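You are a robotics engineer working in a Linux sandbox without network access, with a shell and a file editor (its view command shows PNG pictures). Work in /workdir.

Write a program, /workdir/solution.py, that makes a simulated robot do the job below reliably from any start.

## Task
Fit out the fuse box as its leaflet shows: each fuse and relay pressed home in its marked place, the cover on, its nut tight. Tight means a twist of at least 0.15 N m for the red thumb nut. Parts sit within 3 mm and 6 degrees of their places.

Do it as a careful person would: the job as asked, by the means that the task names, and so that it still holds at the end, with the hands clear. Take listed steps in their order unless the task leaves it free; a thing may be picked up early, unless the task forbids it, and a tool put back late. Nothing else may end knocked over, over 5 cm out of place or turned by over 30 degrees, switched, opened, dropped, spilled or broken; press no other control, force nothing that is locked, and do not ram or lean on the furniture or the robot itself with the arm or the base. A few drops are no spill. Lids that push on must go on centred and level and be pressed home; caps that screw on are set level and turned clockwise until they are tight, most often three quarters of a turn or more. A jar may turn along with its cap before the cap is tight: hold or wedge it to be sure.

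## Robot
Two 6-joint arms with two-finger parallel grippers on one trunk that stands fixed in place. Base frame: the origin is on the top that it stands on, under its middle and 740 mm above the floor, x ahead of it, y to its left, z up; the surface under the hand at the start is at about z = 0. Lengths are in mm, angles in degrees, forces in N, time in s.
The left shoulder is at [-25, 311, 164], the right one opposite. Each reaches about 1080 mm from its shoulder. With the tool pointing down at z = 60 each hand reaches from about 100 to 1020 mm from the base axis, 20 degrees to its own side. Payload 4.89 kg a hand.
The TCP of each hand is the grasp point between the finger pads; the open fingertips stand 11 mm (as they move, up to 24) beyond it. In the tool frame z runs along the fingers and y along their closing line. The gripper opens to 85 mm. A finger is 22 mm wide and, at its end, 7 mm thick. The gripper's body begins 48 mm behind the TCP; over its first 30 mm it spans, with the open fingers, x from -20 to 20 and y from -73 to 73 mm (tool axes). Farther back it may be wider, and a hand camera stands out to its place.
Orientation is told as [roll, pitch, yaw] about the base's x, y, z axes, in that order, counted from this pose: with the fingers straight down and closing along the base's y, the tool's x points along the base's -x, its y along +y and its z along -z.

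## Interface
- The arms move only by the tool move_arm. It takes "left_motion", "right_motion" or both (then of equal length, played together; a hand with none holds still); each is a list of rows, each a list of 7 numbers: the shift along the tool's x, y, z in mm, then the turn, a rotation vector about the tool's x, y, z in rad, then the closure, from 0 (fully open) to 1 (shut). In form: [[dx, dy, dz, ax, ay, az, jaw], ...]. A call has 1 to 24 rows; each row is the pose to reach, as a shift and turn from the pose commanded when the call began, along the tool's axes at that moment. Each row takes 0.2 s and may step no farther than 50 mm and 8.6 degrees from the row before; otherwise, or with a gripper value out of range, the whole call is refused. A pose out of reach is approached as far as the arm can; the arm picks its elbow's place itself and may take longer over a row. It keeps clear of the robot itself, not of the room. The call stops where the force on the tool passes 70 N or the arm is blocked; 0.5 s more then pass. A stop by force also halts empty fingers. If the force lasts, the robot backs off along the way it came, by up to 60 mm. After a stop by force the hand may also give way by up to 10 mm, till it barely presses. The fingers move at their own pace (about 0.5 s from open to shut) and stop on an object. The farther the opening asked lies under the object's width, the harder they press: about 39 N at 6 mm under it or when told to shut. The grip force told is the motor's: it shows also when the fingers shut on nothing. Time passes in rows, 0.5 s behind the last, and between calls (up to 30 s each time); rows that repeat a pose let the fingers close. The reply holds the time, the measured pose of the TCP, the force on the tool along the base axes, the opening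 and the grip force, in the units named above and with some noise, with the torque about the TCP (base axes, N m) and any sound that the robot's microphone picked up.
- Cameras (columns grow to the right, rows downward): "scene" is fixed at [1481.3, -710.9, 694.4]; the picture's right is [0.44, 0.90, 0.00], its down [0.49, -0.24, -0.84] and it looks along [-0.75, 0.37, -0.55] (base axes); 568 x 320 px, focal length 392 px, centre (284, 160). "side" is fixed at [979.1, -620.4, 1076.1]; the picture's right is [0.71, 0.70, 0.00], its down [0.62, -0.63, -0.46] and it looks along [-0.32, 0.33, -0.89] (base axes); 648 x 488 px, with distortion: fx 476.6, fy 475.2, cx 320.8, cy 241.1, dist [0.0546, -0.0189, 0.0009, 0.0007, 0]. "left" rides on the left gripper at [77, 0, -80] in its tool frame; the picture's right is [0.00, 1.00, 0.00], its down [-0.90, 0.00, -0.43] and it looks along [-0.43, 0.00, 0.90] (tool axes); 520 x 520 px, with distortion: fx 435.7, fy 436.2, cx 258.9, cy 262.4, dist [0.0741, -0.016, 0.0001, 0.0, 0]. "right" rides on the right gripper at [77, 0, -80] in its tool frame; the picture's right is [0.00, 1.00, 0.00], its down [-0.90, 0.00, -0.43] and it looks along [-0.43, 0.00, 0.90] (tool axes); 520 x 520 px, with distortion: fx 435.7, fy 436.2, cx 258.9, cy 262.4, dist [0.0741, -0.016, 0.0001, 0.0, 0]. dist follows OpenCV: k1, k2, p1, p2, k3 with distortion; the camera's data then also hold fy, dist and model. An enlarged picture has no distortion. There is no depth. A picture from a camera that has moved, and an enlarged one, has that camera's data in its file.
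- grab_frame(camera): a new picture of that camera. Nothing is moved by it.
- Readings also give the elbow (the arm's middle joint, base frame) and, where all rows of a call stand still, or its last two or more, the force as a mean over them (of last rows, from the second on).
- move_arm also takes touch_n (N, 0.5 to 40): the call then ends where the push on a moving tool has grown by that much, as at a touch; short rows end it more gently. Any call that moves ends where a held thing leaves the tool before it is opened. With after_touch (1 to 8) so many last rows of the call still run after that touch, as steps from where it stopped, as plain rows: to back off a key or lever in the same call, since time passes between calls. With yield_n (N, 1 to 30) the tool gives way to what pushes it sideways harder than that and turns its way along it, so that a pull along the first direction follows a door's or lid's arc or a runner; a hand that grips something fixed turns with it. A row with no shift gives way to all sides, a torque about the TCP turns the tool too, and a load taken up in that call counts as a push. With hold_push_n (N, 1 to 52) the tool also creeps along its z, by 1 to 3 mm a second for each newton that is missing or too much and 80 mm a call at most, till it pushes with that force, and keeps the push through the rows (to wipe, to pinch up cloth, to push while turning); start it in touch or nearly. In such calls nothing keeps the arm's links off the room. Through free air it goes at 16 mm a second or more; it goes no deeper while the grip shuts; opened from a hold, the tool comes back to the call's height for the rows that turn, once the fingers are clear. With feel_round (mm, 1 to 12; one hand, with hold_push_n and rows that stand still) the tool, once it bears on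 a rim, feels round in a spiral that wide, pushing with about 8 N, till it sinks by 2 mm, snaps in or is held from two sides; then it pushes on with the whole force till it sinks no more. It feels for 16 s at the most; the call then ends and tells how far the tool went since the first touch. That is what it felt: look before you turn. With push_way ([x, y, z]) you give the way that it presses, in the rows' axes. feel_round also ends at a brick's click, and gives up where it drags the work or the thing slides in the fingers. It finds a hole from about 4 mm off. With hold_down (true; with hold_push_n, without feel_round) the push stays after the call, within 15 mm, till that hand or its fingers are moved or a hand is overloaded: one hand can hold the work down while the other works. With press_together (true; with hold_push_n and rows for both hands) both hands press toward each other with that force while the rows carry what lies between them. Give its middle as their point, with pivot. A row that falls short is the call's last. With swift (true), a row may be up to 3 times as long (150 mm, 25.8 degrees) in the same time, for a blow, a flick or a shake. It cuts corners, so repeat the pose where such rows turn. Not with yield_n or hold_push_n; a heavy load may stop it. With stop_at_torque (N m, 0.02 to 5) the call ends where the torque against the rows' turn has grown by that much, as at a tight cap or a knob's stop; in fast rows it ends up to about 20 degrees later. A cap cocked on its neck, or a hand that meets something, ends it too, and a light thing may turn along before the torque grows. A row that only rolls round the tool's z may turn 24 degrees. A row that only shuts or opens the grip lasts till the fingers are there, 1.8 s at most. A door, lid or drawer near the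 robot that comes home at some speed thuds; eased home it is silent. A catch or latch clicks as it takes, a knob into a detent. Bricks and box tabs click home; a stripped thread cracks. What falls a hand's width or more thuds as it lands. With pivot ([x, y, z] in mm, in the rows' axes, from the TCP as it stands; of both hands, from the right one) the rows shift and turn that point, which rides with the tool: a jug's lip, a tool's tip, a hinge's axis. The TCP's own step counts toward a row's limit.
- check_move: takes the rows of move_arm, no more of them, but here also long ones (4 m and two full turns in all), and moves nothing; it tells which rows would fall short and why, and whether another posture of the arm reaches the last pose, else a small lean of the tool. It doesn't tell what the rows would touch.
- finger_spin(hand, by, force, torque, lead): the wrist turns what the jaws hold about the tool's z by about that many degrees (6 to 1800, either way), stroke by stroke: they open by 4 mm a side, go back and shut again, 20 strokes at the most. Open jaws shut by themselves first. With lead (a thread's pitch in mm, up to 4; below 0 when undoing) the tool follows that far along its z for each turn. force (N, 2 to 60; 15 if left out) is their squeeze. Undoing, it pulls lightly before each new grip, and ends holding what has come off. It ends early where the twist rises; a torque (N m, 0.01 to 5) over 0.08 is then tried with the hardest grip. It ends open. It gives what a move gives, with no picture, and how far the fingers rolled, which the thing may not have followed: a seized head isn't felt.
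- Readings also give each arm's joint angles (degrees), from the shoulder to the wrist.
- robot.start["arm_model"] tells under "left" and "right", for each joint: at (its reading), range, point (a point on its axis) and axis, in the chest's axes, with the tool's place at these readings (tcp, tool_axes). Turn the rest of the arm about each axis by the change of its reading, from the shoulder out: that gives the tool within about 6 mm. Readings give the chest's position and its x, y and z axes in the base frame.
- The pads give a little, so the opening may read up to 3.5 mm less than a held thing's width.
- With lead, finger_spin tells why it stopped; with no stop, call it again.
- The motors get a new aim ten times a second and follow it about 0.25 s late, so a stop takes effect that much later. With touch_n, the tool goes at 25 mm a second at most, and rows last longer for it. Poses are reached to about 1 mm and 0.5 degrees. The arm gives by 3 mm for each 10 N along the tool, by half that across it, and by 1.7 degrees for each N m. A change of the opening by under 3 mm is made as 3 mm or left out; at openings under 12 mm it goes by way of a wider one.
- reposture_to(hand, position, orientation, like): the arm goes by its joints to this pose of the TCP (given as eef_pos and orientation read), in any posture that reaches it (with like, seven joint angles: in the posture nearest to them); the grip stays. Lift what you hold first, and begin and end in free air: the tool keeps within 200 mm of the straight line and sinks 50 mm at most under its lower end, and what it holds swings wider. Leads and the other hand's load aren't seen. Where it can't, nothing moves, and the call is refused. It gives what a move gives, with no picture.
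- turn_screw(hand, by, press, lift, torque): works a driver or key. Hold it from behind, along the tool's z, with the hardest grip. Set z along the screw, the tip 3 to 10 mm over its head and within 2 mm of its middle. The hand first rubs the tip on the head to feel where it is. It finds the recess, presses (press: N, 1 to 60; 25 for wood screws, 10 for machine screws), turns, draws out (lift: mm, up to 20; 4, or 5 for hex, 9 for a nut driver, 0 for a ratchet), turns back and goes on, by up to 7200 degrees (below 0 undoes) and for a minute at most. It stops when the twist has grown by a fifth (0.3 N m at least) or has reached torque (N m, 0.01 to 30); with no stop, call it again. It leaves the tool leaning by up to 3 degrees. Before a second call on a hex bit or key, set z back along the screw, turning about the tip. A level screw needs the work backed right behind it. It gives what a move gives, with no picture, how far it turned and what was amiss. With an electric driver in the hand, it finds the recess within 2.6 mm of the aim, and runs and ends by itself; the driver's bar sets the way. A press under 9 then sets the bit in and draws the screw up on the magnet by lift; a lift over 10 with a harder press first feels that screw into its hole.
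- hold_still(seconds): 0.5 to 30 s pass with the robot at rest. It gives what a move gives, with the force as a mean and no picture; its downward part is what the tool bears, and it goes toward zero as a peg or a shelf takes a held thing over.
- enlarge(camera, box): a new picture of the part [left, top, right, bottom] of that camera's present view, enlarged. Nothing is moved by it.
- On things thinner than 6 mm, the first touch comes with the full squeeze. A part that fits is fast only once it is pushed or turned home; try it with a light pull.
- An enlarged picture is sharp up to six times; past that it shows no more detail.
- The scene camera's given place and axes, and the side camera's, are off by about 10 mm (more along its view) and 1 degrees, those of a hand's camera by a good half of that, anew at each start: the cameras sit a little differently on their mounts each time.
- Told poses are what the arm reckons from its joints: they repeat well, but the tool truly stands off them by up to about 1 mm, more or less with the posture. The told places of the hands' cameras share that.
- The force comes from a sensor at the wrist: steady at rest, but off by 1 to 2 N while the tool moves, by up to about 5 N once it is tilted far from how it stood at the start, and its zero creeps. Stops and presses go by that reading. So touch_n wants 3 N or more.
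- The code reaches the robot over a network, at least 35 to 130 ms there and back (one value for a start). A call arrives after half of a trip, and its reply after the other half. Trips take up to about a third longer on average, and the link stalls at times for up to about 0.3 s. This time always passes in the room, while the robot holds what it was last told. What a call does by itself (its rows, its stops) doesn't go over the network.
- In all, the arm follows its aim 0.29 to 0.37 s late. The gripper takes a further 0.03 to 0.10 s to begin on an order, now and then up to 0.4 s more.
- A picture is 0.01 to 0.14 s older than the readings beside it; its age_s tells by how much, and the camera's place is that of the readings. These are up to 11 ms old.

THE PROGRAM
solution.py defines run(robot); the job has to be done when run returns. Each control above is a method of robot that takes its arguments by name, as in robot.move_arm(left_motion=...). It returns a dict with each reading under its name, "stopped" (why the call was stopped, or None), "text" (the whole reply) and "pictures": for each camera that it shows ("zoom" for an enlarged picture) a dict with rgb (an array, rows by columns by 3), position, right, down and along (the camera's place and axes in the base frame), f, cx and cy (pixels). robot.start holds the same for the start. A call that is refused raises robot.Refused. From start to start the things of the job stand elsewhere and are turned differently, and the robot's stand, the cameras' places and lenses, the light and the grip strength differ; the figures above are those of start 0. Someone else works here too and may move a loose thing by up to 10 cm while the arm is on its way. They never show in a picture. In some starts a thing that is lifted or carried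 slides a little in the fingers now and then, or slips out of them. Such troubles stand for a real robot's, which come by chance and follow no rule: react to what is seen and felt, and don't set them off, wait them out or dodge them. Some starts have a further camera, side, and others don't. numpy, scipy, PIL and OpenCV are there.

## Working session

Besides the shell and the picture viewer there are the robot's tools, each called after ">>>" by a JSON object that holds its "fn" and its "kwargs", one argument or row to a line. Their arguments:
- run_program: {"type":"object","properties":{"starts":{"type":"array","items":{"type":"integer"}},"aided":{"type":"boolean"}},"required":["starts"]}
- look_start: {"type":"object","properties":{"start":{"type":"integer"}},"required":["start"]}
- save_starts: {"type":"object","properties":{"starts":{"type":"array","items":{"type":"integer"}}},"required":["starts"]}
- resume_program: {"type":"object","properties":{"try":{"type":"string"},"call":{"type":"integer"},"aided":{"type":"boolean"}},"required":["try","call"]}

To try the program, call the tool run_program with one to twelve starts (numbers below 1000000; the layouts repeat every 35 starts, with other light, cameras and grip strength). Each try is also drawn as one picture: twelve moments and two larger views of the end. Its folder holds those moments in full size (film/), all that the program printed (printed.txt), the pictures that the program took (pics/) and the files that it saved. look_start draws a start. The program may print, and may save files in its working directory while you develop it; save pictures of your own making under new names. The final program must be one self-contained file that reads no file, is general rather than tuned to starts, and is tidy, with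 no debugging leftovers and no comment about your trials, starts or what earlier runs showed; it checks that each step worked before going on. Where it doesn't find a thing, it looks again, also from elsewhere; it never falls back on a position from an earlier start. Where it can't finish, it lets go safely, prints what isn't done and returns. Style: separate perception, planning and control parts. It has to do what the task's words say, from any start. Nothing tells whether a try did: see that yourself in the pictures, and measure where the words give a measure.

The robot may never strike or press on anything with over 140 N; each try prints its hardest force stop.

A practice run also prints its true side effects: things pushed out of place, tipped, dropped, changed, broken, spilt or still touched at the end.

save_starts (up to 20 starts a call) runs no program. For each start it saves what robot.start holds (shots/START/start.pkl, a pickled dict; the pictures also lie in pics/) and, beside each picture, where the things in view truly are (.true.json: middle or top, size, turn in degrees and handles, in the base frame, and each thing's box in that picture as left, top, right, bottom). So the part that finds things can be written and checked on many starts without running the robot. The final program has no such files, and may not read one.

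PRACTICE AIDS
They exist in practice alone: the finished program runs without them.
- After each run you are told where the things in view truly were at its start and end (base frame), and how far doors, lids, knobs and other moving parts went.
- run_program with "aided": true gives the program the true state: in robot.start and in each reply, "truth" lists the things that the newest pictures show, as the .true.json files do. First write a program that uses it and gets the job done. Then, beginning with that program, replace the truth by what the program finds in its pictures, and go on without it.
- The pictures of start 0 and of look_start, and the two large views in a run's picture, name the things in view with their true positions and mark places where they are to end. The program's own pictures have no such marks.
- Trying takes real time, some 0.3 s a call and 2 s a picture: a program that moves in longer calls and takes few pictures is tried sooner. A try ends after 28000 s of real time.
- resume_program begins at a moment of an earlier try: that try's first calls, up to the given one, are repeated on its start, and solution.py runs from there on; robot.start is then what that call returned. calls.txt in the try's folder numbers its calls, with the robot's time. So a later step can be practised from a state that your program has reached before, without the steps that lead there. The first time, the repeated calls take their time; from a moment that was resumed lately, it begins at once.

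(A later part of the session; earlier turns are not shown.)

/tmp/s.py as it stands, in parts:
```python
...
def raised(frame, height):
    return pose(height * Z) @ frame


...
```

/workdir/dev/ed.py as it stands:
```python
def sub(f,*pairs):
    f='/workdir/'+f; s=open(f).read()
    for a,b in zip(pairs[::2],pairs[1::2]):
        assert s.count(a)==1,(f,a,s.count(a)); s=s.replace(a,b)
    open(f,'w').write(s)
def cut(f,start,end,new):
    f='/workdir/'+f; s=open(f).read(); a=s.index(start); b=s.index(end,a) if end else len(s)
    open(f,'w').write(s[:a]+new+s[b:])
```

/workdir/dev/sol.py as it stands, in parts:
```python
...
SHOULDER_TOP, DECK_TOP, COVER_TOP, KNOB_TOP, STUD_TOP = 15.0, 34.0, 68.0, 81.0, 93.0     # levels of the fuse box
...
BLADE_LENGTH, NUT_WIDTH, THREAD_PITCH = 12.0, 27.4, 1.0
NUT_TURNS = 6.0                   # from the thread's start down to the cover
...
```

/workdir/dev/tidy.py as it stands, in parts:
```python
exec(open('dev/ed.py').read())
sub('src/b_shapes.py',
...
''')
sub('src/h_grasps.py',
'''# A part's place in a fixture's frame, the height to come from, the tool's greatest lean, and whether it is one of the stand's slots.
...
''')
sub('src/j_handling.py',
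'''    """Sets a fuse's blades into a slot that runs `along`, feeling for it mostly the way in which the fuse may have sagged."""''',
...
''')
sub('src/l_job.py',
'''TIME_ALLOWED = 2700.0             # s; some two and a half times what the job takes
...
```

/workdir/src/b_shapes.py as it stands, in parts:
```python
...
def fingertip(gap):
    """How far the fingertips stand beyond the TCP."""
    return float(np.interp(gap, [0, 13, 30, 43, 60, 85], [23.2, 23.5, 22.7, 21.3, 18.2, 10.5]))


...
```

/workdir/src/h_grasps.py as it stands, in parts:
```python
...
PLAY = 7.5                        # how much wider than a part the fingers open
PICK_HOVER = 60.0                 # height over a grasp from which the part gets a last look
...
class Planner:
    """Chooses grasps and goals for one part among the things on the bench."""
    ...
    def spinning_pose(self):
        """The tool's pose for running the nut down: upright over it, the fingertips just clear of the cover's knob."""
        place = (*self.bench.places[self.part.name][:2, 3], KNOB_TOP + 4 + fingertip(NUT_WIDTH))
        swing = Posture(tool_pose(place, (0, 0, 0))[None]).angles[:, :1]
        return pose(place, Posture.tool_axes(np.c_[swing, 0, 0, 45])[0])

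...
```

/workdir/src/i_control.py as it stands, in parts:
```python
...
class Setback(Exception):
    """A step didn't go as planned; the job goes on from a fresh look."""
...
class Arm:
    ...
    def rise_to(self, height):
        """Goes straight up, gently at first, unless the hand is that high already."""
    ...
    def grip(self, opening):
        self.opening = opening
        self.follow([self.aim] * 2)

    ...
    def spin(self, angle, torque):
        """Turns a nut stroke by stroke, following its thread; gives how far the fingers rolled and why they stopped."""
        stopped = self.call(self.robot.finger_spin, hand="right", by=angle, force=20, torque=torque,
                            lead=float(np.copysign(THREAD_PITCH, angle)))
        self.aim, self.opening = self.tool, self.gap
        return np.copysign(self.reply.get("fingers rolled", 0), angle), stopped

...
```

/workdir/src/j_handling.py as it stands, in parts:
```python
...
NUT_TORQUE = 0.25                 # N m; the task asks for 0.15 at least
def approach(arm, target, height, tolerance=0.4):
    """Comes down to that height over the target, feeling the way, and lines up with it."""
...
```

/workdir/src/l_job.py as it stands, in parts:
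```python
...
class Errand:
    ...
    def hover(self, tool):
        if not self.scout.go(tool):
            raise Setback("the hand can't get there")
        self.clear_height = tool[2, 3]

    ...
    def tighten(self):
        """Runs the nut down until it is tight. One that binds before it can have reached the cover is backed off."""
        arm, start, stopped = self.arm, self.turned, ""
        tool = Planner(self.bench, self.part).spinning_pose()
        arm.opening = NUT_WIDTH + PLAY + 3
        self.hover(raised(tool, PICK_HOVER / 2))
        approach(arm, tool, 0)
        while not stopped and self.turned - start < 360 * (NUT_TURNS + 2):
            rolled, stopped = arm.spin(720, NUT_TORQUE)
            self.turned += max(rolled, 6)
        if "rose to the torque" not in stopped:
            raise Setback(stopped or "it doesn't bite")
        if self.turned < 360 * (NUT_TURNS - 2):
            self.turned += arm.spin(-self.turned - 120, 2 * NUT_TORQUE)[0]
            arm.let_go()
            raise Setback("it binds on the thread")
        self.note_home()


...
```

```bash
cd /workdir && python3 - <<'P'
exec(open('dev/ed.py').read())
sub('src/h_grasps.py',
'''        """The tool's pose for running the nut down: upright over it, the fingertips just clear of the cover's knob."""
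        place = (*self.bench.places[self.part.name][:2, 3], KNOB_TOP + 4 + fingertip(NUT_WIDTH))
''','''        """The tool's pose for running the nut down: upright over it, the fingertips well clear of the cover's knob."""
        place = (*self.bench.places[self.part.name][:2, 3], KNOB_TOP + 7 + fingertip(NUT_WIDTH))
''')
s=open('src/j_handling.py').read().rstrip('\n')+'''


def run_down(arm, target):
    """Turns the nut until it holds against the torque, and does so again for a fresh grip.
    Gives the angle turned, and what is amiss if it doesn't hold."""
    turned, held = 0.0, False
    approach(arm, target, 0)
    for _ in range(7):
        arm.rise_to(target[2, 3])         # the fingers follow the thread, but mustn't get down to the cover's knob
        rolled, stopped = arm.spin(720, NUT_TORQUE)
        turned += rolled
        if stopped and "rose to the torque" not in stopped:
            return turned, stopped
        if stopped and held and rolled < 20:
            return turned, ""
        held = bool(stopped)
    return turned, "it doesn't come tight"
'''
open('src/j_handling.py','w').write(s)
cut('src/l_job.py','        arm, start, stopped = self.arm, self.turned, ""','        if self.turned < 360 * (NUT_TURNS - 2):',
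'''        arm, tool = self.arm, Planner(self.bench, self.part).spinning_pose()
        arm.opening = NUT_WIDTH + PLAY + 3
        self.hover(raised(tool, PICK_HOVER / 2))
        turned, amiss = run_down(arm, tool)
        self.turned += turned
        if amiss:
            raise Setback(amiss)
''')
P
grep -n -A18 "def tighten" src/l_job.py; ./build.sh solution.py && python3 -c "import solution" && awk 'length>120' solution.py; grep -n "finger " runs/0[12]*/trace.txt | grep -v "720.0$" | sed 's/.*gap [0-9.]* //' | sed 's/[-0-9.]*$//' | sort | uniq -c
```

```text
213:    def tighten(self):
214-        """Runs the nut down until it is tight. One that binds before it can have reached the cover is backed off."""
215-        arm, tool = self.arm, Planner(self.bench, self.part).spinning_pose()
216-        arm.opening = NUT_WIDTH + PLAY + 3
217-        self.hover(raised(tool, PICK_HOVER / 2))
218-        turned, amiss = run_down(arm, tool)
219-        self.turned += turned
220-        if amiss:
221-            raise Setback(amiss)
222-        if self.turned < 360 * (NUT_TURNS - 2):
223-            self.turned += arm.spin(-self.turned - 120, 2 * NUT_TORQUE)[0]
224-            arm.let_go()
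225-            raise Setback("it binds on the thread")
226-        self.note_home()
227-
228-
229-class Job:
230-    """The leaflet's steps, in their order."""
231-
      1  
      1 the grip shut on nothing 
      1 the grip shut on nothing {'fingers rolled': 985.0}
      1 the jaws are shut, and hold nothing 
      8 the twist at the wrist rose to the torqu 
     22 the twist at the wrist rose to the torque asked for 
```

>>> {"fn": "run_program", "kwargs": {
  "starts": [117,118,119,120,121,122,123,124,125,126,127,128],
  "aided": false
}}

```text
start 117: the program ran to its end; ended at 1103 s after 465 calls; force stops 0; side effects: none; picture: runs/032_start117/film.png
truly, at the start (base frame, mm): fuse block middle [815.0, -421.0, 47.0], turned 163.0 degrees; clear fuse cover middle [1038.0, -333.0, 34.0], turned 89.0 degrees; large yellow fuse middle [858.0, -259.0, 4.0], turned 161.0 degrees; large green fuse middle [526.0, -257.0, 4.0], turned -92.0 degrees; large orange fuse middle [621.0, -205.0, 4.0], turned 2.0 degrees; large red fuse middle [785.0, -268.0, 4.0], turned -57.0 degrees; large blue fuse middle [502.0, -488.0, 4.0], turned 3.0 degrees; large white fuse middle [774.0, -231.0, 4.0], turned -54.0 degrees; black relay middle [656.0, -220.0, 14.0], turned 112.0 degrees; grey relay middle [473.0, -371.0, 14.0], turned -6.0 degrees; red thumb nut middle [988.0, -456.0, 8.0], turned 175.0 degrees; model boat leaflet middle [469.0, -20.0, 133.0], turned -90.0 degrees; model water can middle [275.0, -453.0, 25.0], turned -90.0 degrees; cabin roof middle [322.0, -20.0, 21.0], turned -90.0 degrees; bow board middle [205.0, -453.0, 32.0], turned -90.0 degrees; model chimney middle [275.0, -349.0, 30.0], turned -90.0 degrees
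truly, at the end (base frame, mm): fuse block middle [813.0, -420.0, 47.0], turned 162.0 degrees; clear fuse cover middle [814.0, -420.0, 48.0], turned 162.0 degrees; large yellow fuse middle [884.0, -418.0, 39.0], turned -18.0 degrees; large green fuse middle [858.0, -410.0, 39.0], turned -18.0 degrees; large orange fuse middle [833.0, -401.0, 39.0], turned -18.0 degrees; large red fuse middle [807.0, -393.0, 39.0], turned -18.0 degrees; large blue fuse middle [781.0, -385.0, 39.0], turned -18.0 degrees; large white fuse middle [756.0, -377.0, 39.0], turned -18.0 degrees; black relay middle [844.0, -454.0, 42.0], turned 162.0 degrees; grey relay middle [768.0, -430.0, 42.0], turned -18.0 degrees; red thumb nut middle [813.0, -420.0, 88.0], turned 177.0 degrees; fuse stand middle [597.0, -364.0, 9.0], turned 0.0 degrees; fuse box leaflet middle [820.0, -81.0, 133.0], turned 0.0 degrees; model boat leaflet middle [469.0, -20.0, 133.0], turned -90.0 degrees
truly, parts that move: kitchen scale tare button slides from 0 (shut) to 2 (open) mm: -0 at the start, -0 to -0 on the way, -0 at the end

start 118: the program ran to its end; ended at 1104 s after 457 calls; force stops 0; side effects: none; picture: runs/032_start118/film.png
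truly, at the start (base frame, mm): fuse block middle [853.0, -273.0, 47.0], turned 2.0 degrees; clear fuse cover middle [1070.0, -291.0, 34.0], turned 83.0 degrees; large yellow fuse middle [660.0, -219.0, 4.0], turned 144.0 degrees; large green fuse middle [876.0, -481.0, 4.0], turned 13.0 degrees; large orange fuse middle [801.0, -428.0, 4.0], turned -33.0 degrees; large red fuse middle [783.0, -526.0, 4.0], turned -83.0 degrees; large blue fuse middle [525.0, -264.0, 4.0], turned 177.0 degrees; large white fuse middle [708.0, -511.0, 4.0], turned 65.0 degrees; black relay middle [738.0, -420.0, 14.0], turned -108.0 degrees; grey relay middle [509.0, -335.0, 14.0], turned 72.0 degrees; red thumb nut middle [995.0, -434.0, 8.0], turned 81.0 degrees; model boat leaflet middle [519.0, -20.0, 133.0], turned -90.0 degrees; cabin roof middle [372.0, -20.0, 21.0], turned -90.0 degrees; roof rest middle [372.0, -20.0, 6.0], turned -90.0 degrees; model hull middle [255.0, -20.0, 26.0], turned -90.0 degrees; model water can middle [325.0, -453.0, 25.0], turned -90.0 degrees
truly, at the end (base frame, mm): fuse block middle [852.0, -273.0, 47.0], turned 2.0 degrees; clear fuse cover middle [852.0, -272.0, 48.0], turned 2.0 degrees; large yellow fuse middle [785.0, -299.0, 39.0], turned 2.0 degrees; large green fuse middle [812.0, -298.0, 39.0], turned 2.0 degrees; large orange fuse middle [839.0, -297.0, 39.0], turned -178.0 degrees; large red fuse middle [866.0, -296.0, 39.0], turned 2.0 degrees; large blue fuse middle [893.0, -296.0, 39.0], turned 2.0 degrees; large white fuse middle [920.0, -295.0, 39.0], turned 2.0 degrees; black relay middle [811.0, -252.0, 42.0], turned 2.0 degrees; grey relay middle [891.0, -249.0, 42.0], turned 2.0 degrees; red thumb nut middle [852.0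, -273.0, 88.0], turned 60.0 degrees; fuse stand middle [648.0, -363.0, 9.0], turned 0.0 degrees; red cabin middle [340.0, 280.0, 21.0], turned -90.0 degrees; model water can middle [325.0, -453.0, 25.0], turned -90.0 degrees; model chimney middle [325.0, -349.0, 30.0], turned -90.0 degrees; mushroom vent middle [325.0, -401.0, 20.0], turned -90.0 degrees

start 119: the program ran to its end; ended at 1051 s after 460 calls; force stops 0; side effects: none; picture: runs/032_start119/film.png
truly, at the start (base frame, mm): fuse block middle [867.0, -221.0, 47.0], turned 1.0 degrees; clear fuse cover middle [1085.0, -287.0, 34.0], turned 96.0 degrees; large yellow fuse middle [705.0, -172.0, 4.0], turned -134.0 degrees; large green fuse middle [490.0, -309.0, 4.0], turned 111.0 degrees; large orange fuse middle [526.0, -444.0, 4.0], turned -41.0 degrees; large red fuse middle [937.0, -421.0, 4.0], turned -79.0 degrees; large blue fuse middle [515.0, -250.0, 4.0], turned -120.0 degrees; large white fuse middle [879.0, -372.0, 4.0], turned 76.0 degrees; black relay middle [782.0, -385.0, 14.0], turned -141.0 degrees; grey relay middle [744.0, -448.0, 14.0], turned -32.0 degrees; red thumb nut middle [1102.0, -431.0, 8.0], turned 142.0 degrees; model boat leaflet middle [519.0, 30.0, 133.0], turned -90.0 degrees; model water can middle [325.0, -403.0, 25.0], turned -90.0 degrees; mushroom vent middle [325.0, -351.0, 20.0], turned -90.0 degrees; model chimney middle [325.0, -299.0, 30.0], turned -90.0 degrees; bow board middle [255.0, -403.0, 32.0], turned -90.0 degrees
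truly, at the end (base frame, mm): fuse block middle [867.0, -221.0, 47.0], turned 0.0 degrees; clear fuse cover middle [868.0, -222.0, 47.0], turned -179.0 degrees; large yellow fuse middle [799.0, -246.0, 39.0], turned 0.0 degrees; large green fuse middle [826.0, -246.0, 39.0], turned 0.0 degrees; large orange fuse middle [853.0, -245.0, 39.0], turned 0.0 degrees; large red fuse middle [880.0, -245.0, 39.0], turned 0.0 degrees; large blue fuse middle [907.0, -245.0, 39.0], turned 0.0 degrees; large white fuse middle [934.0, -245.0, 39.0], turned 0.0 degrees; black relay middle [827.0, -199.0, 42.0], turned 0.0 degrees; grey relay middle [907.0, -198.0, 42.0], turned 0.0 degrees; red thumb nut middle [867.0, -221.0, 88.0], turned 106.0 degrees; fuse stand middle [649.0, -316.0, 9.0], turned 0.0 degrees; model boat leaflet middle [519.0, 30.0, 133.0], turned -90.0 degrees; model water can middle [325.0, -403.0, 25.0], turned -90.0 degrees
truly, parts that move: kitchen scale tare button slides from 0 (shut) to 2 (open) mm: -0 at the start, -0 to -0 on the way, -0 at the end

start 120: the program ran to its end; ended at 969 s after 403 calls; force stops 0; side effects: none; picture: runs/032_start120/film.png
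truly, at the start (base frame, mm): fuse block middle [857.0, -232.0, 47.0], turned -7.0 degrees; clear fuse cover middle [1063.0, -255.0, 34.0], turned 86.0 degrees; large yellow fuse middle [595.0, -477.0, 4.0], turned -103.0 degrees; large green fuse middle [731.0, -374.0, 4.0], turned -170.0 degrees; large orange fuse middle [490.0, -282.0, 4.0], turned 126.0 degrees; large red fuse middle [566.0, -322.0, 4.0], turned 47.0 degrees; large blue fuse middle [848.0, -406.0, 4.0], turned -8.0 degrees; large white fuse middle [969.0, -363.0, 4.0], turned 58.0 degrees; black relay middle [491.0, -381.0, 14.0], turned 91.0 degrees; grey relay middle [678.0, -469.0, 14.0], turned -30.0 degrees; red thumb nut middle [786.0, -363.0, 8.0], turned 114.0 degrees; model boat leaflet middle [519.0, 30.0, 133.0], turned -90.0 degrees; model water can middle [325.0, -403.0, 25.0], turned -90.0 degrees; cabin roof middle [372.0, 30.0, 21.0], turned -90.0 degrees; bow board middle [255.0, -403.0, 32.0], turned -90.0 degrees; roof rest middle [372.0, 30.0, 6.0], turned -90.0 degrees
truly, at the end (base frame, mm): fuse block middle [855.0, -232.0, 47.0], turned -6.0 degrees; clear fuse cover middle [855.0, -233.0, 48.0], turned 174.0 degrees; large yellow fuse middle [785.0, -248.0, 39.0], turned -6.0 degrees; large green fuse middle [812.0, -251.0, 39.0], turned -6.0 degrees; large orange fuse middle [839.0, -254.0, 39.0], turned 174.0 degrees; large red fuse middle [865.0, -257.0, 39.0], turned -6.0 degrees; large blue fuse middle [892.0, -260.0, 39.0], turned -6.0 degrees; large white fuse middle [919.0, -263.0, 39.0], turned -6.0 degrees; black relay middle [817.0, -206.0, 42.0], turned -6.0 degrees; grey relay middle [897.0, -215.0, 42.0], turned -6.0 degrees; red thumb nut middle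 [855.0, -232.0, 88.0], turned 91.0 degrees; fuse stand middle [648.0, -314.0, 9.0], turned 0.0 degrees; model boat leaflet middle [519.0, 30.0, 133.0], turned -90.0 degrees; red cabin middle [340.0, 330.0, 21.0], turned -90.0 degrees; model water can middle [325.0, -403.0, 25.0], turned -90.0 degrees
truly, parts that move: kitchen scale tare button slides from 0 (shut) to 2 (open) mm: -0 at the start, -0 to -0 on the way, -0 at the end

start 121: the program ran to its end; ended at 1034 s after 433 calls; force stops 0; side effects: none; picture: runs/032_start121/film.png
truly, at the start (base frame, mm): fuse block middle [808.0, -283.0, 47.0], turned 1.0 degrees; clear fuse cover middle [1010.0, -391.0, 34.0], turned 84.0 degrees; large yellow fuse middle [811.0, -408.0, 4.0], turned 107.0 degrees; large green fuse middle [742.0, -385.0, 4.0], turned 47.0 degrees; large orange fuse middle [440.0, -321.0, 4.0], turned 22.0 degrees; large red fuse middle [472.0, -400.0, 4.0], turned -138.0 degrees; large blue fuse middle [895.0, -439.0, 4.0], turned -82.0 degrees; large white fuse middle [881.0, -485.0, 4.0], turned 140.0 degrees; black relay middle [468.0, -479.0, 14.0], turned 135.0 degrees; grey relay middle [699.0, -446.0, 14.0], turned -26.0 degrees; red thumb nut middle [729.0, -504.0, 8.0], turned -15.0 degrees; model boat leaflet middle [469.0, -20.0, 133.0], turned -90.0 degrees; cabin roof middle [322.0, -20.0, 21.0], turned -90.0 degrees; roof rest middle [322.0, -20.0, 6.0], turned -90.0 degrees; model water can middle [275.0, -453.0, 25.0], turned -90.0 degrees; mushroom vent middle [275.0, -401.0, 20.0], turned -90.0 degrees
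truly, at the end (base frame, mm): fuse block middle [806.0, -283.0, 47.0], turned 1.0 degrees; clear fuse cover middle [806.0, -283.0, 48.0], turned 0.0 degrees; large yellow fuse middle [739.0, -308.0, 39.0], turned 1.0 degrees; large green fuse middle [766.0, -308.0, 39.0], turned 1.0 degrees; large orange fuse middle [793.0, -307.0, 39.0], turned -179.0 degrees; large red fuse middle [820.0, -307.0, 39.0], turned -179.0 degrees; large blue fuse middle [847.0, -307.0, 39.0], turned 1.0 degrees; large white fuse middle [874.0, -306.0, 39.0], turned 1.0 degrees; black relay middle [766.0, -262.0, 42.0], turned 1.0 degrees; grey relay middle [846.0, -260.0, 42.0], turned -179.0 degrees; red thumb nut middle [806.0, -283.0, 88.0], turned -8.0 degrees; fuse stand middle [599.0, -365.0, 9.0], turned 0.0 degrees; red cabin middle [290.0, 280.0, 21.0], turned -90.0 degrees; model boat leaflet middle [469.0, -20.0, 133.0], turned -90.0 degrees

start 122: the program ran to its end; ended at 1377 s after 613 calls; force stops 0; side effects: none; picture: runs/032_start122/film.png
truly, at the start (base frame, mm): fuse block middle [868.0, -232.0, 47.0], turned 0.0 degrees; clear fuse cover middle [1096.0, -259.0, 34.0], turned 90.0 degrees; large yellow fuse middle [790.0, -460.0, 4.0], turned -152.0 degrees; large green fuse middle [514.0, -268.0, 4.0], turned -1.0 degrees; large orange fuse middle [707.0, -179.0, 4.0], turned -45.0 degrees; large red fuse middle [728.0, -374.0, 4.0], turned -13.0 degrees; large blue fuse middle [920.0, -438.0, 4.0], turned -111.0 degrees; large white fuse middle [669.0, -464.0, 4.0], turned 74.0 degrees; black relay middle [825.0, -371.0, 14.0], turned -136.0 degrees; grey relay middle [776.0, -384.0, 14.0], turned -180.0 degrees;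 red thumb nut middle [1008.0, -383.0, 8.0], turned 138.0 degrees; model boat leaflet middle [519.0, 30.0, 133.0], turned -90.0 degrees; cabin roof middle [372.0, 30.0, 21.0], turned -90.0 degrees; roof rest middle [372.0, 30.0, 6.0], turned -90.0 degrees; model hull middle [255.0, 30.0, 26.0], turned -90.0 degrees; fuse stand middle [648.0, -315.0, 9.0], turned 0.0 degrees
truly, at the end (base frame, mm): fuse block middle [867.0, -232.0, 47.0], turned 0.0 degrees; clear fuse cover middle [867.0, -232.0, 48.0], turned -180.0 degrees; large yellow fuse middle [799.0, -256.0, 39.0], turned 0.0 degrees; large green fuse middle [826.0, -256.0, 39.0], turned 0.0 degrees; large orange fuse middle [853.0, -256.0, 39.0], turned 0.0 degrees; large red fuse middle [880.0, -256.0, 39.0], turned 0.0 degrees; large blue fuse middle [907.0, -256.0, 39.0], turned 0.0 degrees; large white fuse middle [934.0, -256.0, 39.0], turned 0.0 degrees; black relay middle [827.0, -210.0, 42.0], turned 0.0 degrees; grey relay middle [907.0, -210.0, 42.0], turned 0.0 degrees; red thumb nut middle [867.0, -232.0, 88.0], turned 113.0 degrees; fuse stand middle [648.0, -315.0, 9.0], turned 0.0 degrees; model boat leaflet middle [519.0, 30.0, 133.0], turned -90.0 degrees; red cabin middle [340.0, 330.0, 21.0], turned -90.0 degrees; model water can middle [325.0, -403.0, 25.0], turned -90.0 degrees

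start 123: the program ran to its end; ended at 946 s after 380 calls; force stops 0; side effects: none; picture: runs/032_start123/film.png
truly, at the start (base frame, mm): fuse block middle [862.0, -224.0, 47.0], turned 0.0 degrees; clear fuse cover middle [1085.0, -298.0, 34.0], turned 89.0 degrees; large yellow fuse middle [988.0, -375.0, 4.0], turned 87.0 degrees; large green fuse middle [951.0, -438.0, 4.0], turned -28.0 degrees; large orange fuse middle [833.0, -449.0, 4.0], turned -13.0 degrees; large red fuse middle [830.0, -393.0, 4.0], turned -2.0 degrees; large blue fuse middle [768.0, -454.0, 4.0], turned -172.0 degrees; large white fuse middle [884.0, -429.0, 4.0], turned 98.0 degrees; black relay middle [510.0, -313.0, 14.0], turned -117.0 degrees; grey relay middle [763.0, -383.0, 14.0], turned -125.0 degrees; red thumb nut middle [894.0, -372.0, 8.0], turned 60.0 degrees; model boat leaflet middle [519.0, 30.0, 133.0], turned -90.0 degrees; model water can middle [325.0, -403.0, 25.0], turned -90.0 degrees; mushroom vent middle [325.0, -351.0, 20.0], turned -90.0 degrees; model chimney middle [325.0, -299.0, 30.0], turned -90.0 degrees; bow board middle [255.0, -403.0, 32.0], turned -90.0 degrees
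truly, at the end (base frame, mm): fuse block middle [861.0, -224.0, 47.0], turned 0.0 degrees; clear fuse cover middle [861.0, -225.0, 48.0], turned 180.0 degrees; large yellow fuse middle [794.0, -249.0, 39.0], turned 0.0 degrees; large green fuse middle [821.0, -248.0, 39.0], turned 0.0 degrees; large orange fuse middle [848.0, -248.0, 39.0], turned 0.0 degrees; large red fuse middle [875.0, -248.0, 39.0], turned 180.0 degrees; large blue fuse middle [902.0, -248.0, 39.0], turned 0.0 degrees; large white fuse middle [929.0, -248.0, 39.0], turned 0.0 degrees; black relay middle [821.0, -202.0, 42.0], turned 0.0 degrees; grey relay middle [901.0, -202.0, 42.0], turned 0.0 degrees; red thumb nut middle [861.0, -224.0, 88.0], turned 39.0 degrees; fuse stand middle [648.0, -315.0, 9.0], turned 0.0 degrees; model boat leaflet middle [519.0, 30.0, 133.0], turned -90.0 degrees; red cabin middle [340.0, 330.0, 21.0], turned -90.0 degrees; model water can middle [325.0, -403.0, 25.0], turned -90.0 degrees
truly, parts that move: kitchen scale tare button slides from 0 (shut) to 2 (open) mm: -0 at the start, -0 to -0 on the way, -0 at the end

start 124: the program ran to its end; ended at 995 s after 430 calls; force stops 0; side effects: none; picture: runs/032_start124/film.png
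truly, at the start (base frame, mm): fuse block middle [850.0, -242.0, 47.0], turned -3.0 degrees; clear fuse cover middle [1075.0, -262.0, 34.0], turned 99.0 degrees; large yellow fuse middle [840.0, -389.0, 4.0], turned -59.0 degrees; large green fuse middle [946.0, -398.0, 4.0], turned 31.0 degrees; large orange fuse middle [505.0, -236.0, 4.0], turned -158.0 degrees; large red fuse middle [559.0, -273.0, 4.0], turned 91.0 degrees; large blue fuse middle [723.0, -448.0, 4.0], turned 13.0 degrees; large white fuse middle [770.0, -362.0, 4.0], turned 58.0 degrees; black relay middle [778.0, -450.0, 14.0], turned -77.0 degrees; grey relay middle [552.0, -439.0, 14.0], turned 91.0 degrees; red thumb nut middle [1072.0, -412.0, 8.0], turned -42.0 degrees; model boat leaflet middle [519.0, 30.0, 133.0], turned -90.0 degrees; model water can middle [325.0, -403.0, 25.0], turned -90.0 degrees; fuse stand middle [648.0, -315.0, 9.0], turned 0.0 degrees; model chimney middle [325.0, -299.0, 30.0], turned -90.0 degrees; bow board middle [255.0, -403.0, 32.0], turned -90.0 degrees
truly, at the end (base frame, mm): fuse block middle [849.0, -242.0, 47.0], turned -3.0 degrees; clear fuse cover middle [849.0, -242.0, 48.0], turned 177.0 degrees; large yellow fuse middle [780.0, -262.0, 39.0], turned -3.0 degrees; large green fuse middle [807.0, -263.0, 39.0], turned -3.0 degrees; large orange fuse middle [834.0, -265.0, 39.0], turned -3.0 degrees; large red fuse middle [861.0, -266.0, 39.0], turned -3.0 degrees; large blue fuse middle [888.0, -268.0, 39.0], turned -3.0 degrees; large white fuse middle [915.0, -270.0, 39.0], turned -3.0 degrees; black relay middle [811.0, -217.0, 42.0], turned -3.0 degrees; grey relay middle [890.0, -222.0, 42.0], turned -3.0 degrees; red thumb nut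 middle [849.0, -242.0, 88.0], turned -47.0 degrees; fuse stand middle [648.0, -315.0, 9.0], turned 0.0 degrees; model boat leaflet middle [519.0, 32.0, 133.0], turned -90.0 degrees; red cabin middle [340.0, 330.0, 21.0], turned -90.0 degrees; model water can middle [325.0, -403.0, 25.0], turned -90.0 degrees

start 125: the program ran to its end; ended at 1458 s after 715 calls; force stops 0; side effects: none; picture: runs/032_start125/film.png
truly, at the start (base frame, mm): fuse block middle [853.0, -225.0, 47.0], turned 3.0 degrees; clear fuse cover middle [1087.0, -298.0, 34.0], turned 95.0 degrees; large yellow fuse middle [801.0, -360.0, 4.0], turned 127.0 degrees; large green fuse middle [509.0, -438.0, 4.0], turned -150.0 degrees; large orange fuse middle [756.0, -421.0, 4.0], turned 47.0 degrees; large red fuse middle [878.0, -434.0, 4.0], turned -32.0 degrees; large blue fuse middle [558.0, -226.0, 4.0], turned 55.0 degrees; large white fuse middle [941.0, -364.0, 4.0], turned 13.0 degrees; black relay middle [491.0, -279.0, 14.0], turned 120.0 degrees; grey relay middle [629.0, -456.0, 14.0], turned -13.0 degrees; red thumb nut middle [743.0, -364.0, 8.0], turned 162.0 degrees; model boat leaflet middle [519.0, 30.0, 133.0], turned -90.0 degrees; model water can middle [325.0, -403.0, 25.0], turned -90.0 degrees; cabin roof middle [372.0, 30.0, 21.0], turned -90.0 degrees; mushroom vent middle [325.0, -351.0, 20.0], turned -90.0 degrees; bow board middle [255.0, -403.0, 32.0], turned -90.0 degrees
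truly, at the end (base frame, mm): fuse block middle [851.0, -225.0, 47.0], turned 3.0 degrees; clear fuse cover middle [852.0, -225.0, 48.0], turned -177.0 degrees; large yellow fuse middle [785.0, -253.0, 39.0], turned 3.0 degrees; large green fuse middle [812.0, -251.0, 39.0], turned -177.0 degrees; large orange fuse middle [839.0, -250.0, 39.0], turned -177.0 degrees; large red fuse middle [866.0, -248.0, 39.0], turned -177.0 degrees; large blue fuse middle [893.0, -246.0, 39.0], turned -177.0 degrees; large white fuse middle [920.0, -245.0, 39.0], turned 3.0 degrees; black relay middle [810.0, -206.0, 42.0], turned 3.0 degrees; grey relay middle [890.0, -201.0, 42.0], turned -177.0 degrees; red thumb nut middle [851.0, -225.0, 88.0], turned 136.0 degrees; fuse stand middle [647.0, -314.0, 9.0], turned 0.0 degrees; model boat leaflet middle [519.0, 30.0, 133.0], turned -90.0 degrees; model water can middle [325.0, -403.0, 25.0], turned -90.0 degrees
truly, parts that move: kitchen scale tare button slides from 0 (shut) to 2 (open) mm: -0 at the start, -0 to -0 on the way, -0 at the end

start 126: the program ran to its end; ended at 1171 s after 488 calls; force stops 0; side effects: none; picture: runs/032_start126/film.png
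truly, at the start (base frame, mm): fuse block middle [878.0, -228.0, 47.0], turned 0.0 degrees; clear fuse cover middle [1079.0, -299.0, 34.0], turned -86.0 degrees; large yellow fuse middle [846.0, -432.0, 4.0], turned 66.0 degrees; large green fuse middle [751.0, -449.0, 4.0], turned 132.0 degrees; large orange fuse middle [770.0, -383.0, 4.0], turned 33.0 degrees; large red fuse middle [866.0, -340.0, 4.0], turned 31.0 degrees; large blue fuse middle [570.0, -212.0, 4.0], turned 62.0 degrees; large white fuse middle [663.0, -173.0, 4.0], turned -110.0 degrees; black relay middle [508.0, -372.0, 14.0], turned -3.0 degrees; grey relay middle [489.0, -241.0, 14.0], turned -167.0 degrees; red thumb nut middle [933.0, -400.0, 8.0], turned 125.0 degrees; model boat leaflet middle [519.0, 30.0, 133.0], turned -90.0 degrees; model water can middle [325.0, -403.0, 25.0], turned -90.0 degrees; mushroom vent middle [325.0, -351.0, 20.0], turned -90.0 degrees; bow board middle [255.0, -403.0, 32.0], turned -90.0 degrees; model chimney middle [325.0, -299.0, 30.0], turned -90.0 degrees
truly, at the end (base frame, mm): fuse block middle [876.0, -228.0, 47.0], turned 0.0 degrees; clear fuse cover middle [877.0, -228.0, 47.0], turned 0.0 degrees; large yellow fuse middle [808.0, -253.0, 39.0], turned 0.0 degrees; large green fuse middle [835.0, -252.0, 39.0], turned 0.0 degrees; large orange fuse middle [862.0, -252.0, 39.0], turned -180.0 degrees; large red fuse middle [889.0, -252.0, 39.0], turned 0.0 degrees; large blue fuse middle [916.0, -251.0, 39.0], turned 0.0 degrees; large white fuse middle [943.0, -251.0, 39.0], turned 0.0 degrees; black relay middle [835.0, -206.0, 42.0], turned 0.0 degrees; grey relay middle [915.0, -206.0, 42.0], turned 0.0 degrees; red thumb nut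 middle [876.0, -228.0, 88.0], turned 104.0 degrees; fuse stand middle [648.0, -314.0, 9.0], turned 0.0 degrees; model boat leaflet middle [519.0, 30.0, 133.0], turned -90.0 degrees; model water can middle [325.0, -403.0, 25.0], turned -90.0 degrees
truly, parts that move: kitchen scale tare button slides from 0 (shut) to 2 (open) mm: -0 at the start, -0 to -0 on the way, -0 at the end

start 127: the program ran to its end; ended at 1023 s after 442 calls; force stops 0; side effects: none; picture: runs/032_start127/film.png
truly, at the start (base frame, mm): fuse block middle [860.0, -235.0, 47.0], turned 0.0 degrees; clear fuse cover middle [1088.0, -340.0, 34.0], turned 98.0 degrees; large yellow fuse middle [700.0, -156.0, 4.0], turned 114.0 degrees; large green fuse middle [525.0, -253.0, 4.0], turned -156.0 degrees; large orange fuse middle [642.0, -456.0, 4.0], turned 1.0 degrees; large red fuse middle [539.0, -361.0, 4.0], turned -127.0 degrees; large blue fuse middle [809.0, -443.0, 4.0], turned 148.0 degrees; large white fuse middle [967.0, -375.0, 4.0], turned 107.0 degrees; black relay middle [796.0, -361.0, 14.0], turned 29.0 degrees; grey relay middle [879.0, -358.0, 14.0], turned -16.0 degrees; red thumb nut middle [932.0, -443.0, 8.0], turned -46.0 degrees; model boat leaflet middle [519.0, 30.0, 133.0], turned -90.0 degrees; model water can middle [325.0, -403.0, 25.0], turned -90.0 degrees; cabin roof middle [372.0, 30.0, 21.0], turned -90.0 degrees; mushroom vent middle [325.0, -351.0, 20.0], turned -90.0 degrees; roof rest middle [372.0, 30.0, 6.0], turned -90.0 degrees
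truly, at the end (base frame, mm): fuse block middle [859.0, -235.0, 47.0], turned 0.0 degrees; clear fuse cover middle [859.0, -234.0, 48.0], turned -180.0 degrees; large yellow fuse middle [791.0, -259.0, 39.0], turned 0.0 degrees; large green fuse middle [818.0, -259.0, 39.0], turned 0.0 degrees; large orange fuse middle [845.0, -259.0, 39.0], turned 0.0 degrees; large red fuse middle [872.0, -259.0, 39.0], turned 0.0 degrees; large blue fuse middle [899.0, -259.0, 39.0], turned 0.0 degrees; large white fuse middle [926.0, -259.0, 39.0], turned 0.0 degrees; black relay middle [819.0, -213.0, 42.0], turned 0.0 degrees; grey relay middle [899.0, -213.0, 42.0], turned -180.0 degrees; red thumb nut middle [859.0, -235.0, 88.0], turned -54.0 degrees; fuse stand middle [647.0, -313.0, 9.0], turned 0.0 degrees; model boat leaflet middle [519.0, 30.0, 133.0], turned -90.0 degrees; model water can middle [325.0, -403.0, 25.0], turned -90.0 degrees

start 128: the program ran to its end; ended at 1061 s after 438 calls; force stops 0; side effects: none; picture: runs/032_start128/film.png
truly, at the start (base frame, mm): fuse block middle [878.0, -234.0, 47.0], turned -1.0 degrees; clear fuse cover middle [1088.0, -275.0, 34.0], turned -98.0 degrees; large yellow fuse middle [875.0, -375.0, 4.0], turned 173.0 degrees; large green fuse middle [489.0, -361.0, 4.0], turned -166.0 degrees; large orange fuse middle [779.0, -359.0, 4.0], turned 169.0 degrees; large red fuse middle [691.0, -169.0, 4.0], turned -83.0 degrees; large blue fuse middle [722.0, -436.0, 4.0], turned 57.0 degrees; large white fuse middle [755.0, -457.0, 4.0], turned -17.0 degrees; black relay middle [534.0, -258.0, 14.0], turned 176.0 degrees; grey relay middle [548.0, -451.0, 14.0], turned 55.0 degrees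; red thumb nut middle [808.0, -424.0, 8.0], turned 106.0 degrees; model boat leaflet middle [519.0, 30.0, 133.0], turned -90.0 degrees; cabin roof middle [372.0, 30.0, 21.0], turned -90.0 degrees; roof rest middle [372.0, 30.0, 6.0], turned -90.0 degrees; model water can middle [325.0, -403.0, 25.0], turned -90.0 degrees; model hull middle [255.0, 30.0, 26.0], turned -90.0 degrees
truly, at the end (base frame, mm): fuse block middle [876.0, -233.0, 47.0], turned -1.0 degrees; clear fuse cover middle [877.0, -233.0, 48.0], turned 179.0 degrees; large yellow fuse middle [808.0, -256.0, 39.0], turned -1.0 degrees; large green fuse middle [835.0, -256.0, 39.0], turned -1.0 degrees; large orange fuse middle [862.0, -257.0, 39.0], turned -1.0 degrees; large red fuse middle [889.0, -257.0, 39.0], turned -1.0 degrees; large blue fuse middle [916.0, -258.0, 39.0], turned -1.0 degrees; large white fuse middle [943.0, -258.0, 39.0], turned -1.0 degrees; black relay middle [837.0, -211.0, 42.0], turned 179.0 degrees; grey relay middle [917.0, -212.0, 42.0], turned -1.0 degrees; red thumb nut middle [876.0, -233.0, 88.0], turned 89.0 degrees; fuse stand middle [648.0, -314.0, 9.0], turned 0.0 degrees; model boat leaflet middle [519.0, 30.0, 133.0], turned -90.0 degrees; red cabin middle [340.0, 330.0, 21.0], turned -90.0 degrees; model water can middle [325.0, -403.0, 25.0], turned -90.0 degrees
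truly, parts that move: kitchen scale tare button slides from 0 (shut) to 2 (open) mm: -0 at the start, -0 to -0 on the way, -0 at the end
```

```bash
cd /workdir && for d in runs/032_*; do echo "$d printed:$(cat $d/printed.txt | wc -c) pics:$(grep -c grab_frame $d/calls.txt) $(tail -12 $d/calls.txt | awk '{if(NR>1 && $4=="finger_spin") printf "%.0f ", $2-p; p=$2}')"; done; python3 - <<'P'
import numpy as np
E={117:[(813,-420,162),(814,-420,162),(884,-418,-18),(858,-410,-18),(833,-401,-18),(807,-393,-18),(781,-385,-18),(756,-377,-18),(844,-454,162),(768,-430,-18),(813,-420,162)],
118:[(852,-273,2),(852,-272,2),(785,-299,2),(812,-298,2),(839,-297,-178),(866,-296,2),(893,-296,2),(920,-295,2),(811,-252,2),(891,-249,2),(852,-273,2)],
119:[(867,-221,0),(868,-222,-179),(799,-246,0),(826,-246,0),(853,-245,0),(880,-245,0),(907,-245,0),(934,-245,0),(827,-199,0),(907,-198,0),(867,-221,0)],
120:[(855,-232,-6),(855,-233,174),(785,-248,-6),(812,-251,-6),(839,-254,174),(865,-257,-6),(892,-260,-6),(919,-263,-6),(817,-206,-6),(897,-215,-6),(855,-232,-6)],
121:[(806,-283,1),(806,-283,0),(739,-308,1),(766,-308,1),(793,-307,-179),(820,-307,-179),(847,-307,1),(874,-306,1),(766,-262,1),(846,-260,-179),(806,-283,1)],
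122:[(867,-232,0),(867,-232,180),(799,-256,0),(826,-256,0),(853,-256,0),(880,-256,0),(907,-256,0),(934,-256,0),(827,-210,0),(907,-210,0),(867,-232,0)],
123:[(861,-224,0),(861,-225,180),(794,-249,0),(821,-248,0),(848,-248,0),(875,-248,180),(902,-248,0),(929,-248,0),(821,-202,0),(901,-202,0),(861,-224,0)],
124:[(849,-242,-3),(849,-242,177),(780,-262,-3),(807,-263,-3),(834,-265,-3),(861,-266,-3),(888,-268,-3),(915,-270,-3),(811,-217,-3),(890,-222,-3),(849,-242,-3)],
125:[(851,-225,3),(852,-225,-177),(785,-253,3),(812,-251,-177),(839,-250,-177),(866,-248,-177),(893,-246,-177),(920,-245,3),(810,-206,3),(890,-201,-177),(851,-225,3)],
126:[(876,-228,0),(877,-228,0),(808,-253,0),(835,-252,0),(862,-252,180),(889,-252,0),(916,-251,0),(943,-251,0),(835,-206,0),(915,-206,0),(876,-228,0)],
127:[(859,-235,0),(859,-234,180),(791,-259,0),(818,-259,0),(845,-259,0),(872,-259,0),(899,-259,0),(926,-259,0),(819,-213,0),(899,-213,180),(859,-235,0)],
128:[(876,-233,-1),(877,-233,179),(808,-256,-1),(835,-256,-1),(862,-257,-1),(889,-257,-1),(916,-258,-1),(943,-258,-1),(837,-211,179),(917,-212,-1),(876,-233,-1)]}
S=np.array([0]+[27*(i-2.5)-24j for i in range(6)]+[-40+22j,40+22j,0])
for s,e in E.items():
    e=np.array(e,float); z=((e[1:,0]-e[0,0])+1j*(e[1:,1]-e[0,1]))*np.exp(-1j*np.radians(e[0,2]))
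    print(s,'max off %.1f mm, %.0f deg'%(abs(z-S).max(),abs((e[1:,2]-e[0,2]+90)%180-90).max()))
P
```

```text
runs/032_start117 printed:0 pics:65 42 52 53 21 12 
runs/032_start118 printed:0 pics:70 43 52 52 21 12 
runs/032_start119 printed:0 pics:57 41 51 50 21 12 
runs/032_start120 printed:0 pics:51 43 51 52 21 13 
runs/032_start121 printed:0 pics:60 42 50 50 21 13 
runs/032_start122 printed:0 pics:121 43 50 51 22 12 
runs/032_start123 printed:0 pics:51 44 51 51 21 12 
runs/032_start124 printed:0 pics:57 42 50 50 21 12 
runs/032_start125 printed:0 pics:150 41 51 51 20 12 
runs/032_start126 printed:0 pics:68 42 50 51 21 11 
runs/032_start127 printed:0 pics:55 42 50 50 20 12 
runs/032_start128 printed:0 pics:59 42 51 51 21 12 
117 max off 1.4 mm, 0 deg
118 max off 1.0 mm, 0 deg
119 max off 1.4 mm, 1 deg
120 max off 1.0 mm, 0 deg
121 max off 0.7 mm, 1 deg
122 max off 0.5 mm, 0 deg
123 max off 1.1 mm, 0 deg
124 max off 1.2 mm, 0 deg
125 max off 1.0 mm, 0 deg
126 max off 1.1 mm, 0 deg
127 max off 1.0 mm, 0 deg
128 max off 1.0 mm, 0 deg
```

View /workdir/runs/032_start125/film.png

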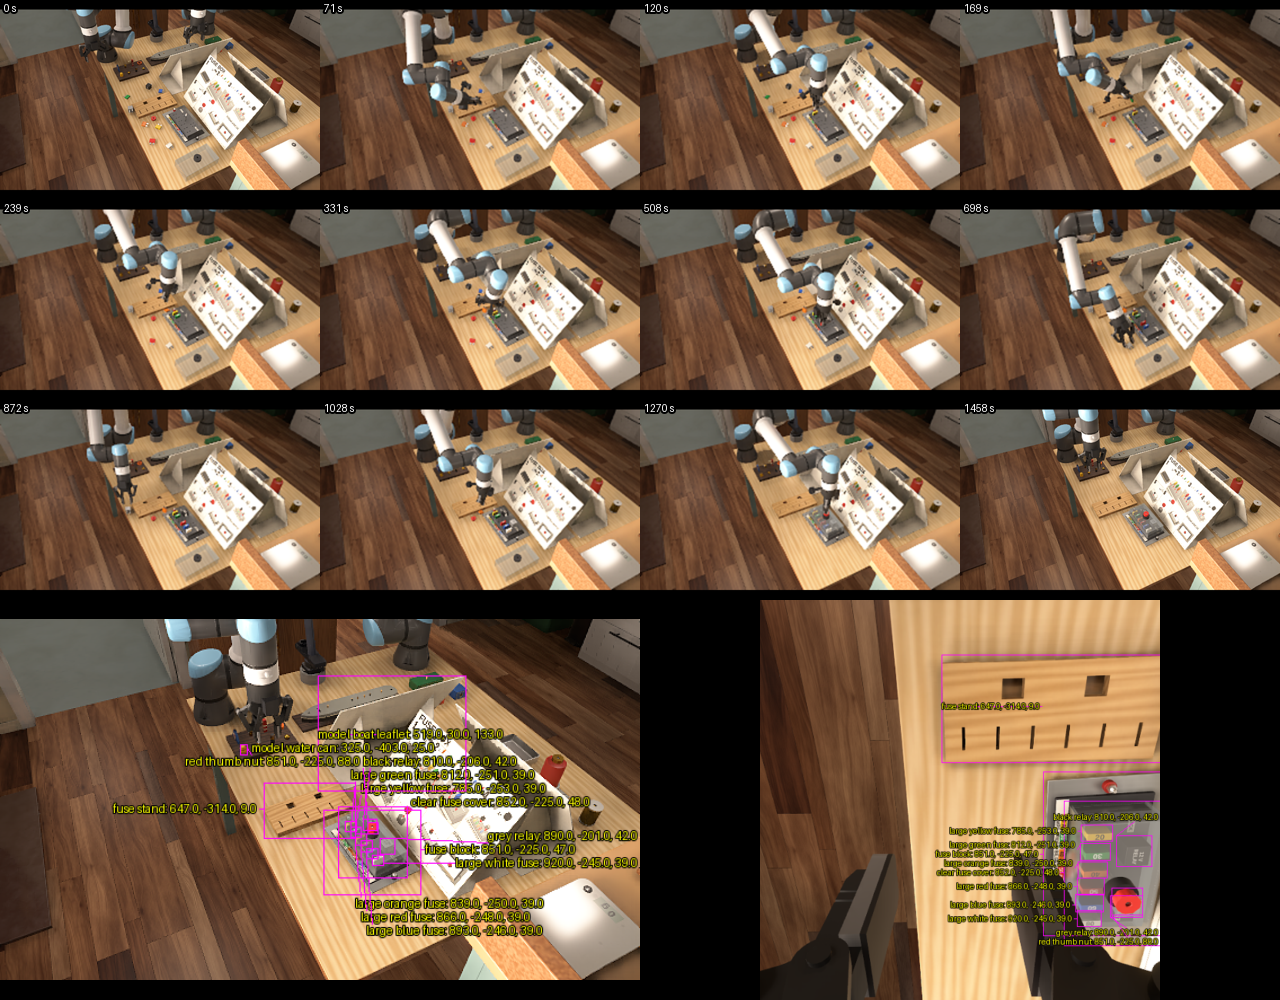

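```bash
cd /workdir && ls runs/032_start125/film; python3 - <<'P'
import cv2,glob,numpy as np,json
fs=sorted(glob.glob('runs/032_start125/pics/*_right.png'))[1:]
T={int(l.split()[0]):l.split()[1] for l in open('runs/032_start125/calls.txt')}
ims=[]
for f in fs:
    n=int(f.split('/')[-1][:3]); im=cv2.resize(cv2.imread(f),(200,200),interpolation=cv2.INTER_AREA)
    cv2.putText(im,'%d %ss'%(n,T.get(n,'')),(2,14),0,0.5,(255,255,0),2); ims.append(im)
print(len(ims))
def sv(ims,name,c=9):
    ims=list(ims)
    while len(ims)%c: ims.append(np.zeros_like(ims[0]))
    cv2.imwrite(name,np.vstack([np.hstack(ims[i:i+c]) for i in range(0,len(ims),c)]))
sv(ims[18:81],'v/a.png'); sv(ims[81:144],'v/b.png')
P
```

```text
00_0s.png
01_71s.png
02_120s.png
03_169s.png
04_239s.png
05_331s.png
06_508s.png
07_698s.png
08_872s.png
09_1028s.png
10_1270s.png
11_1458s.png
150
```

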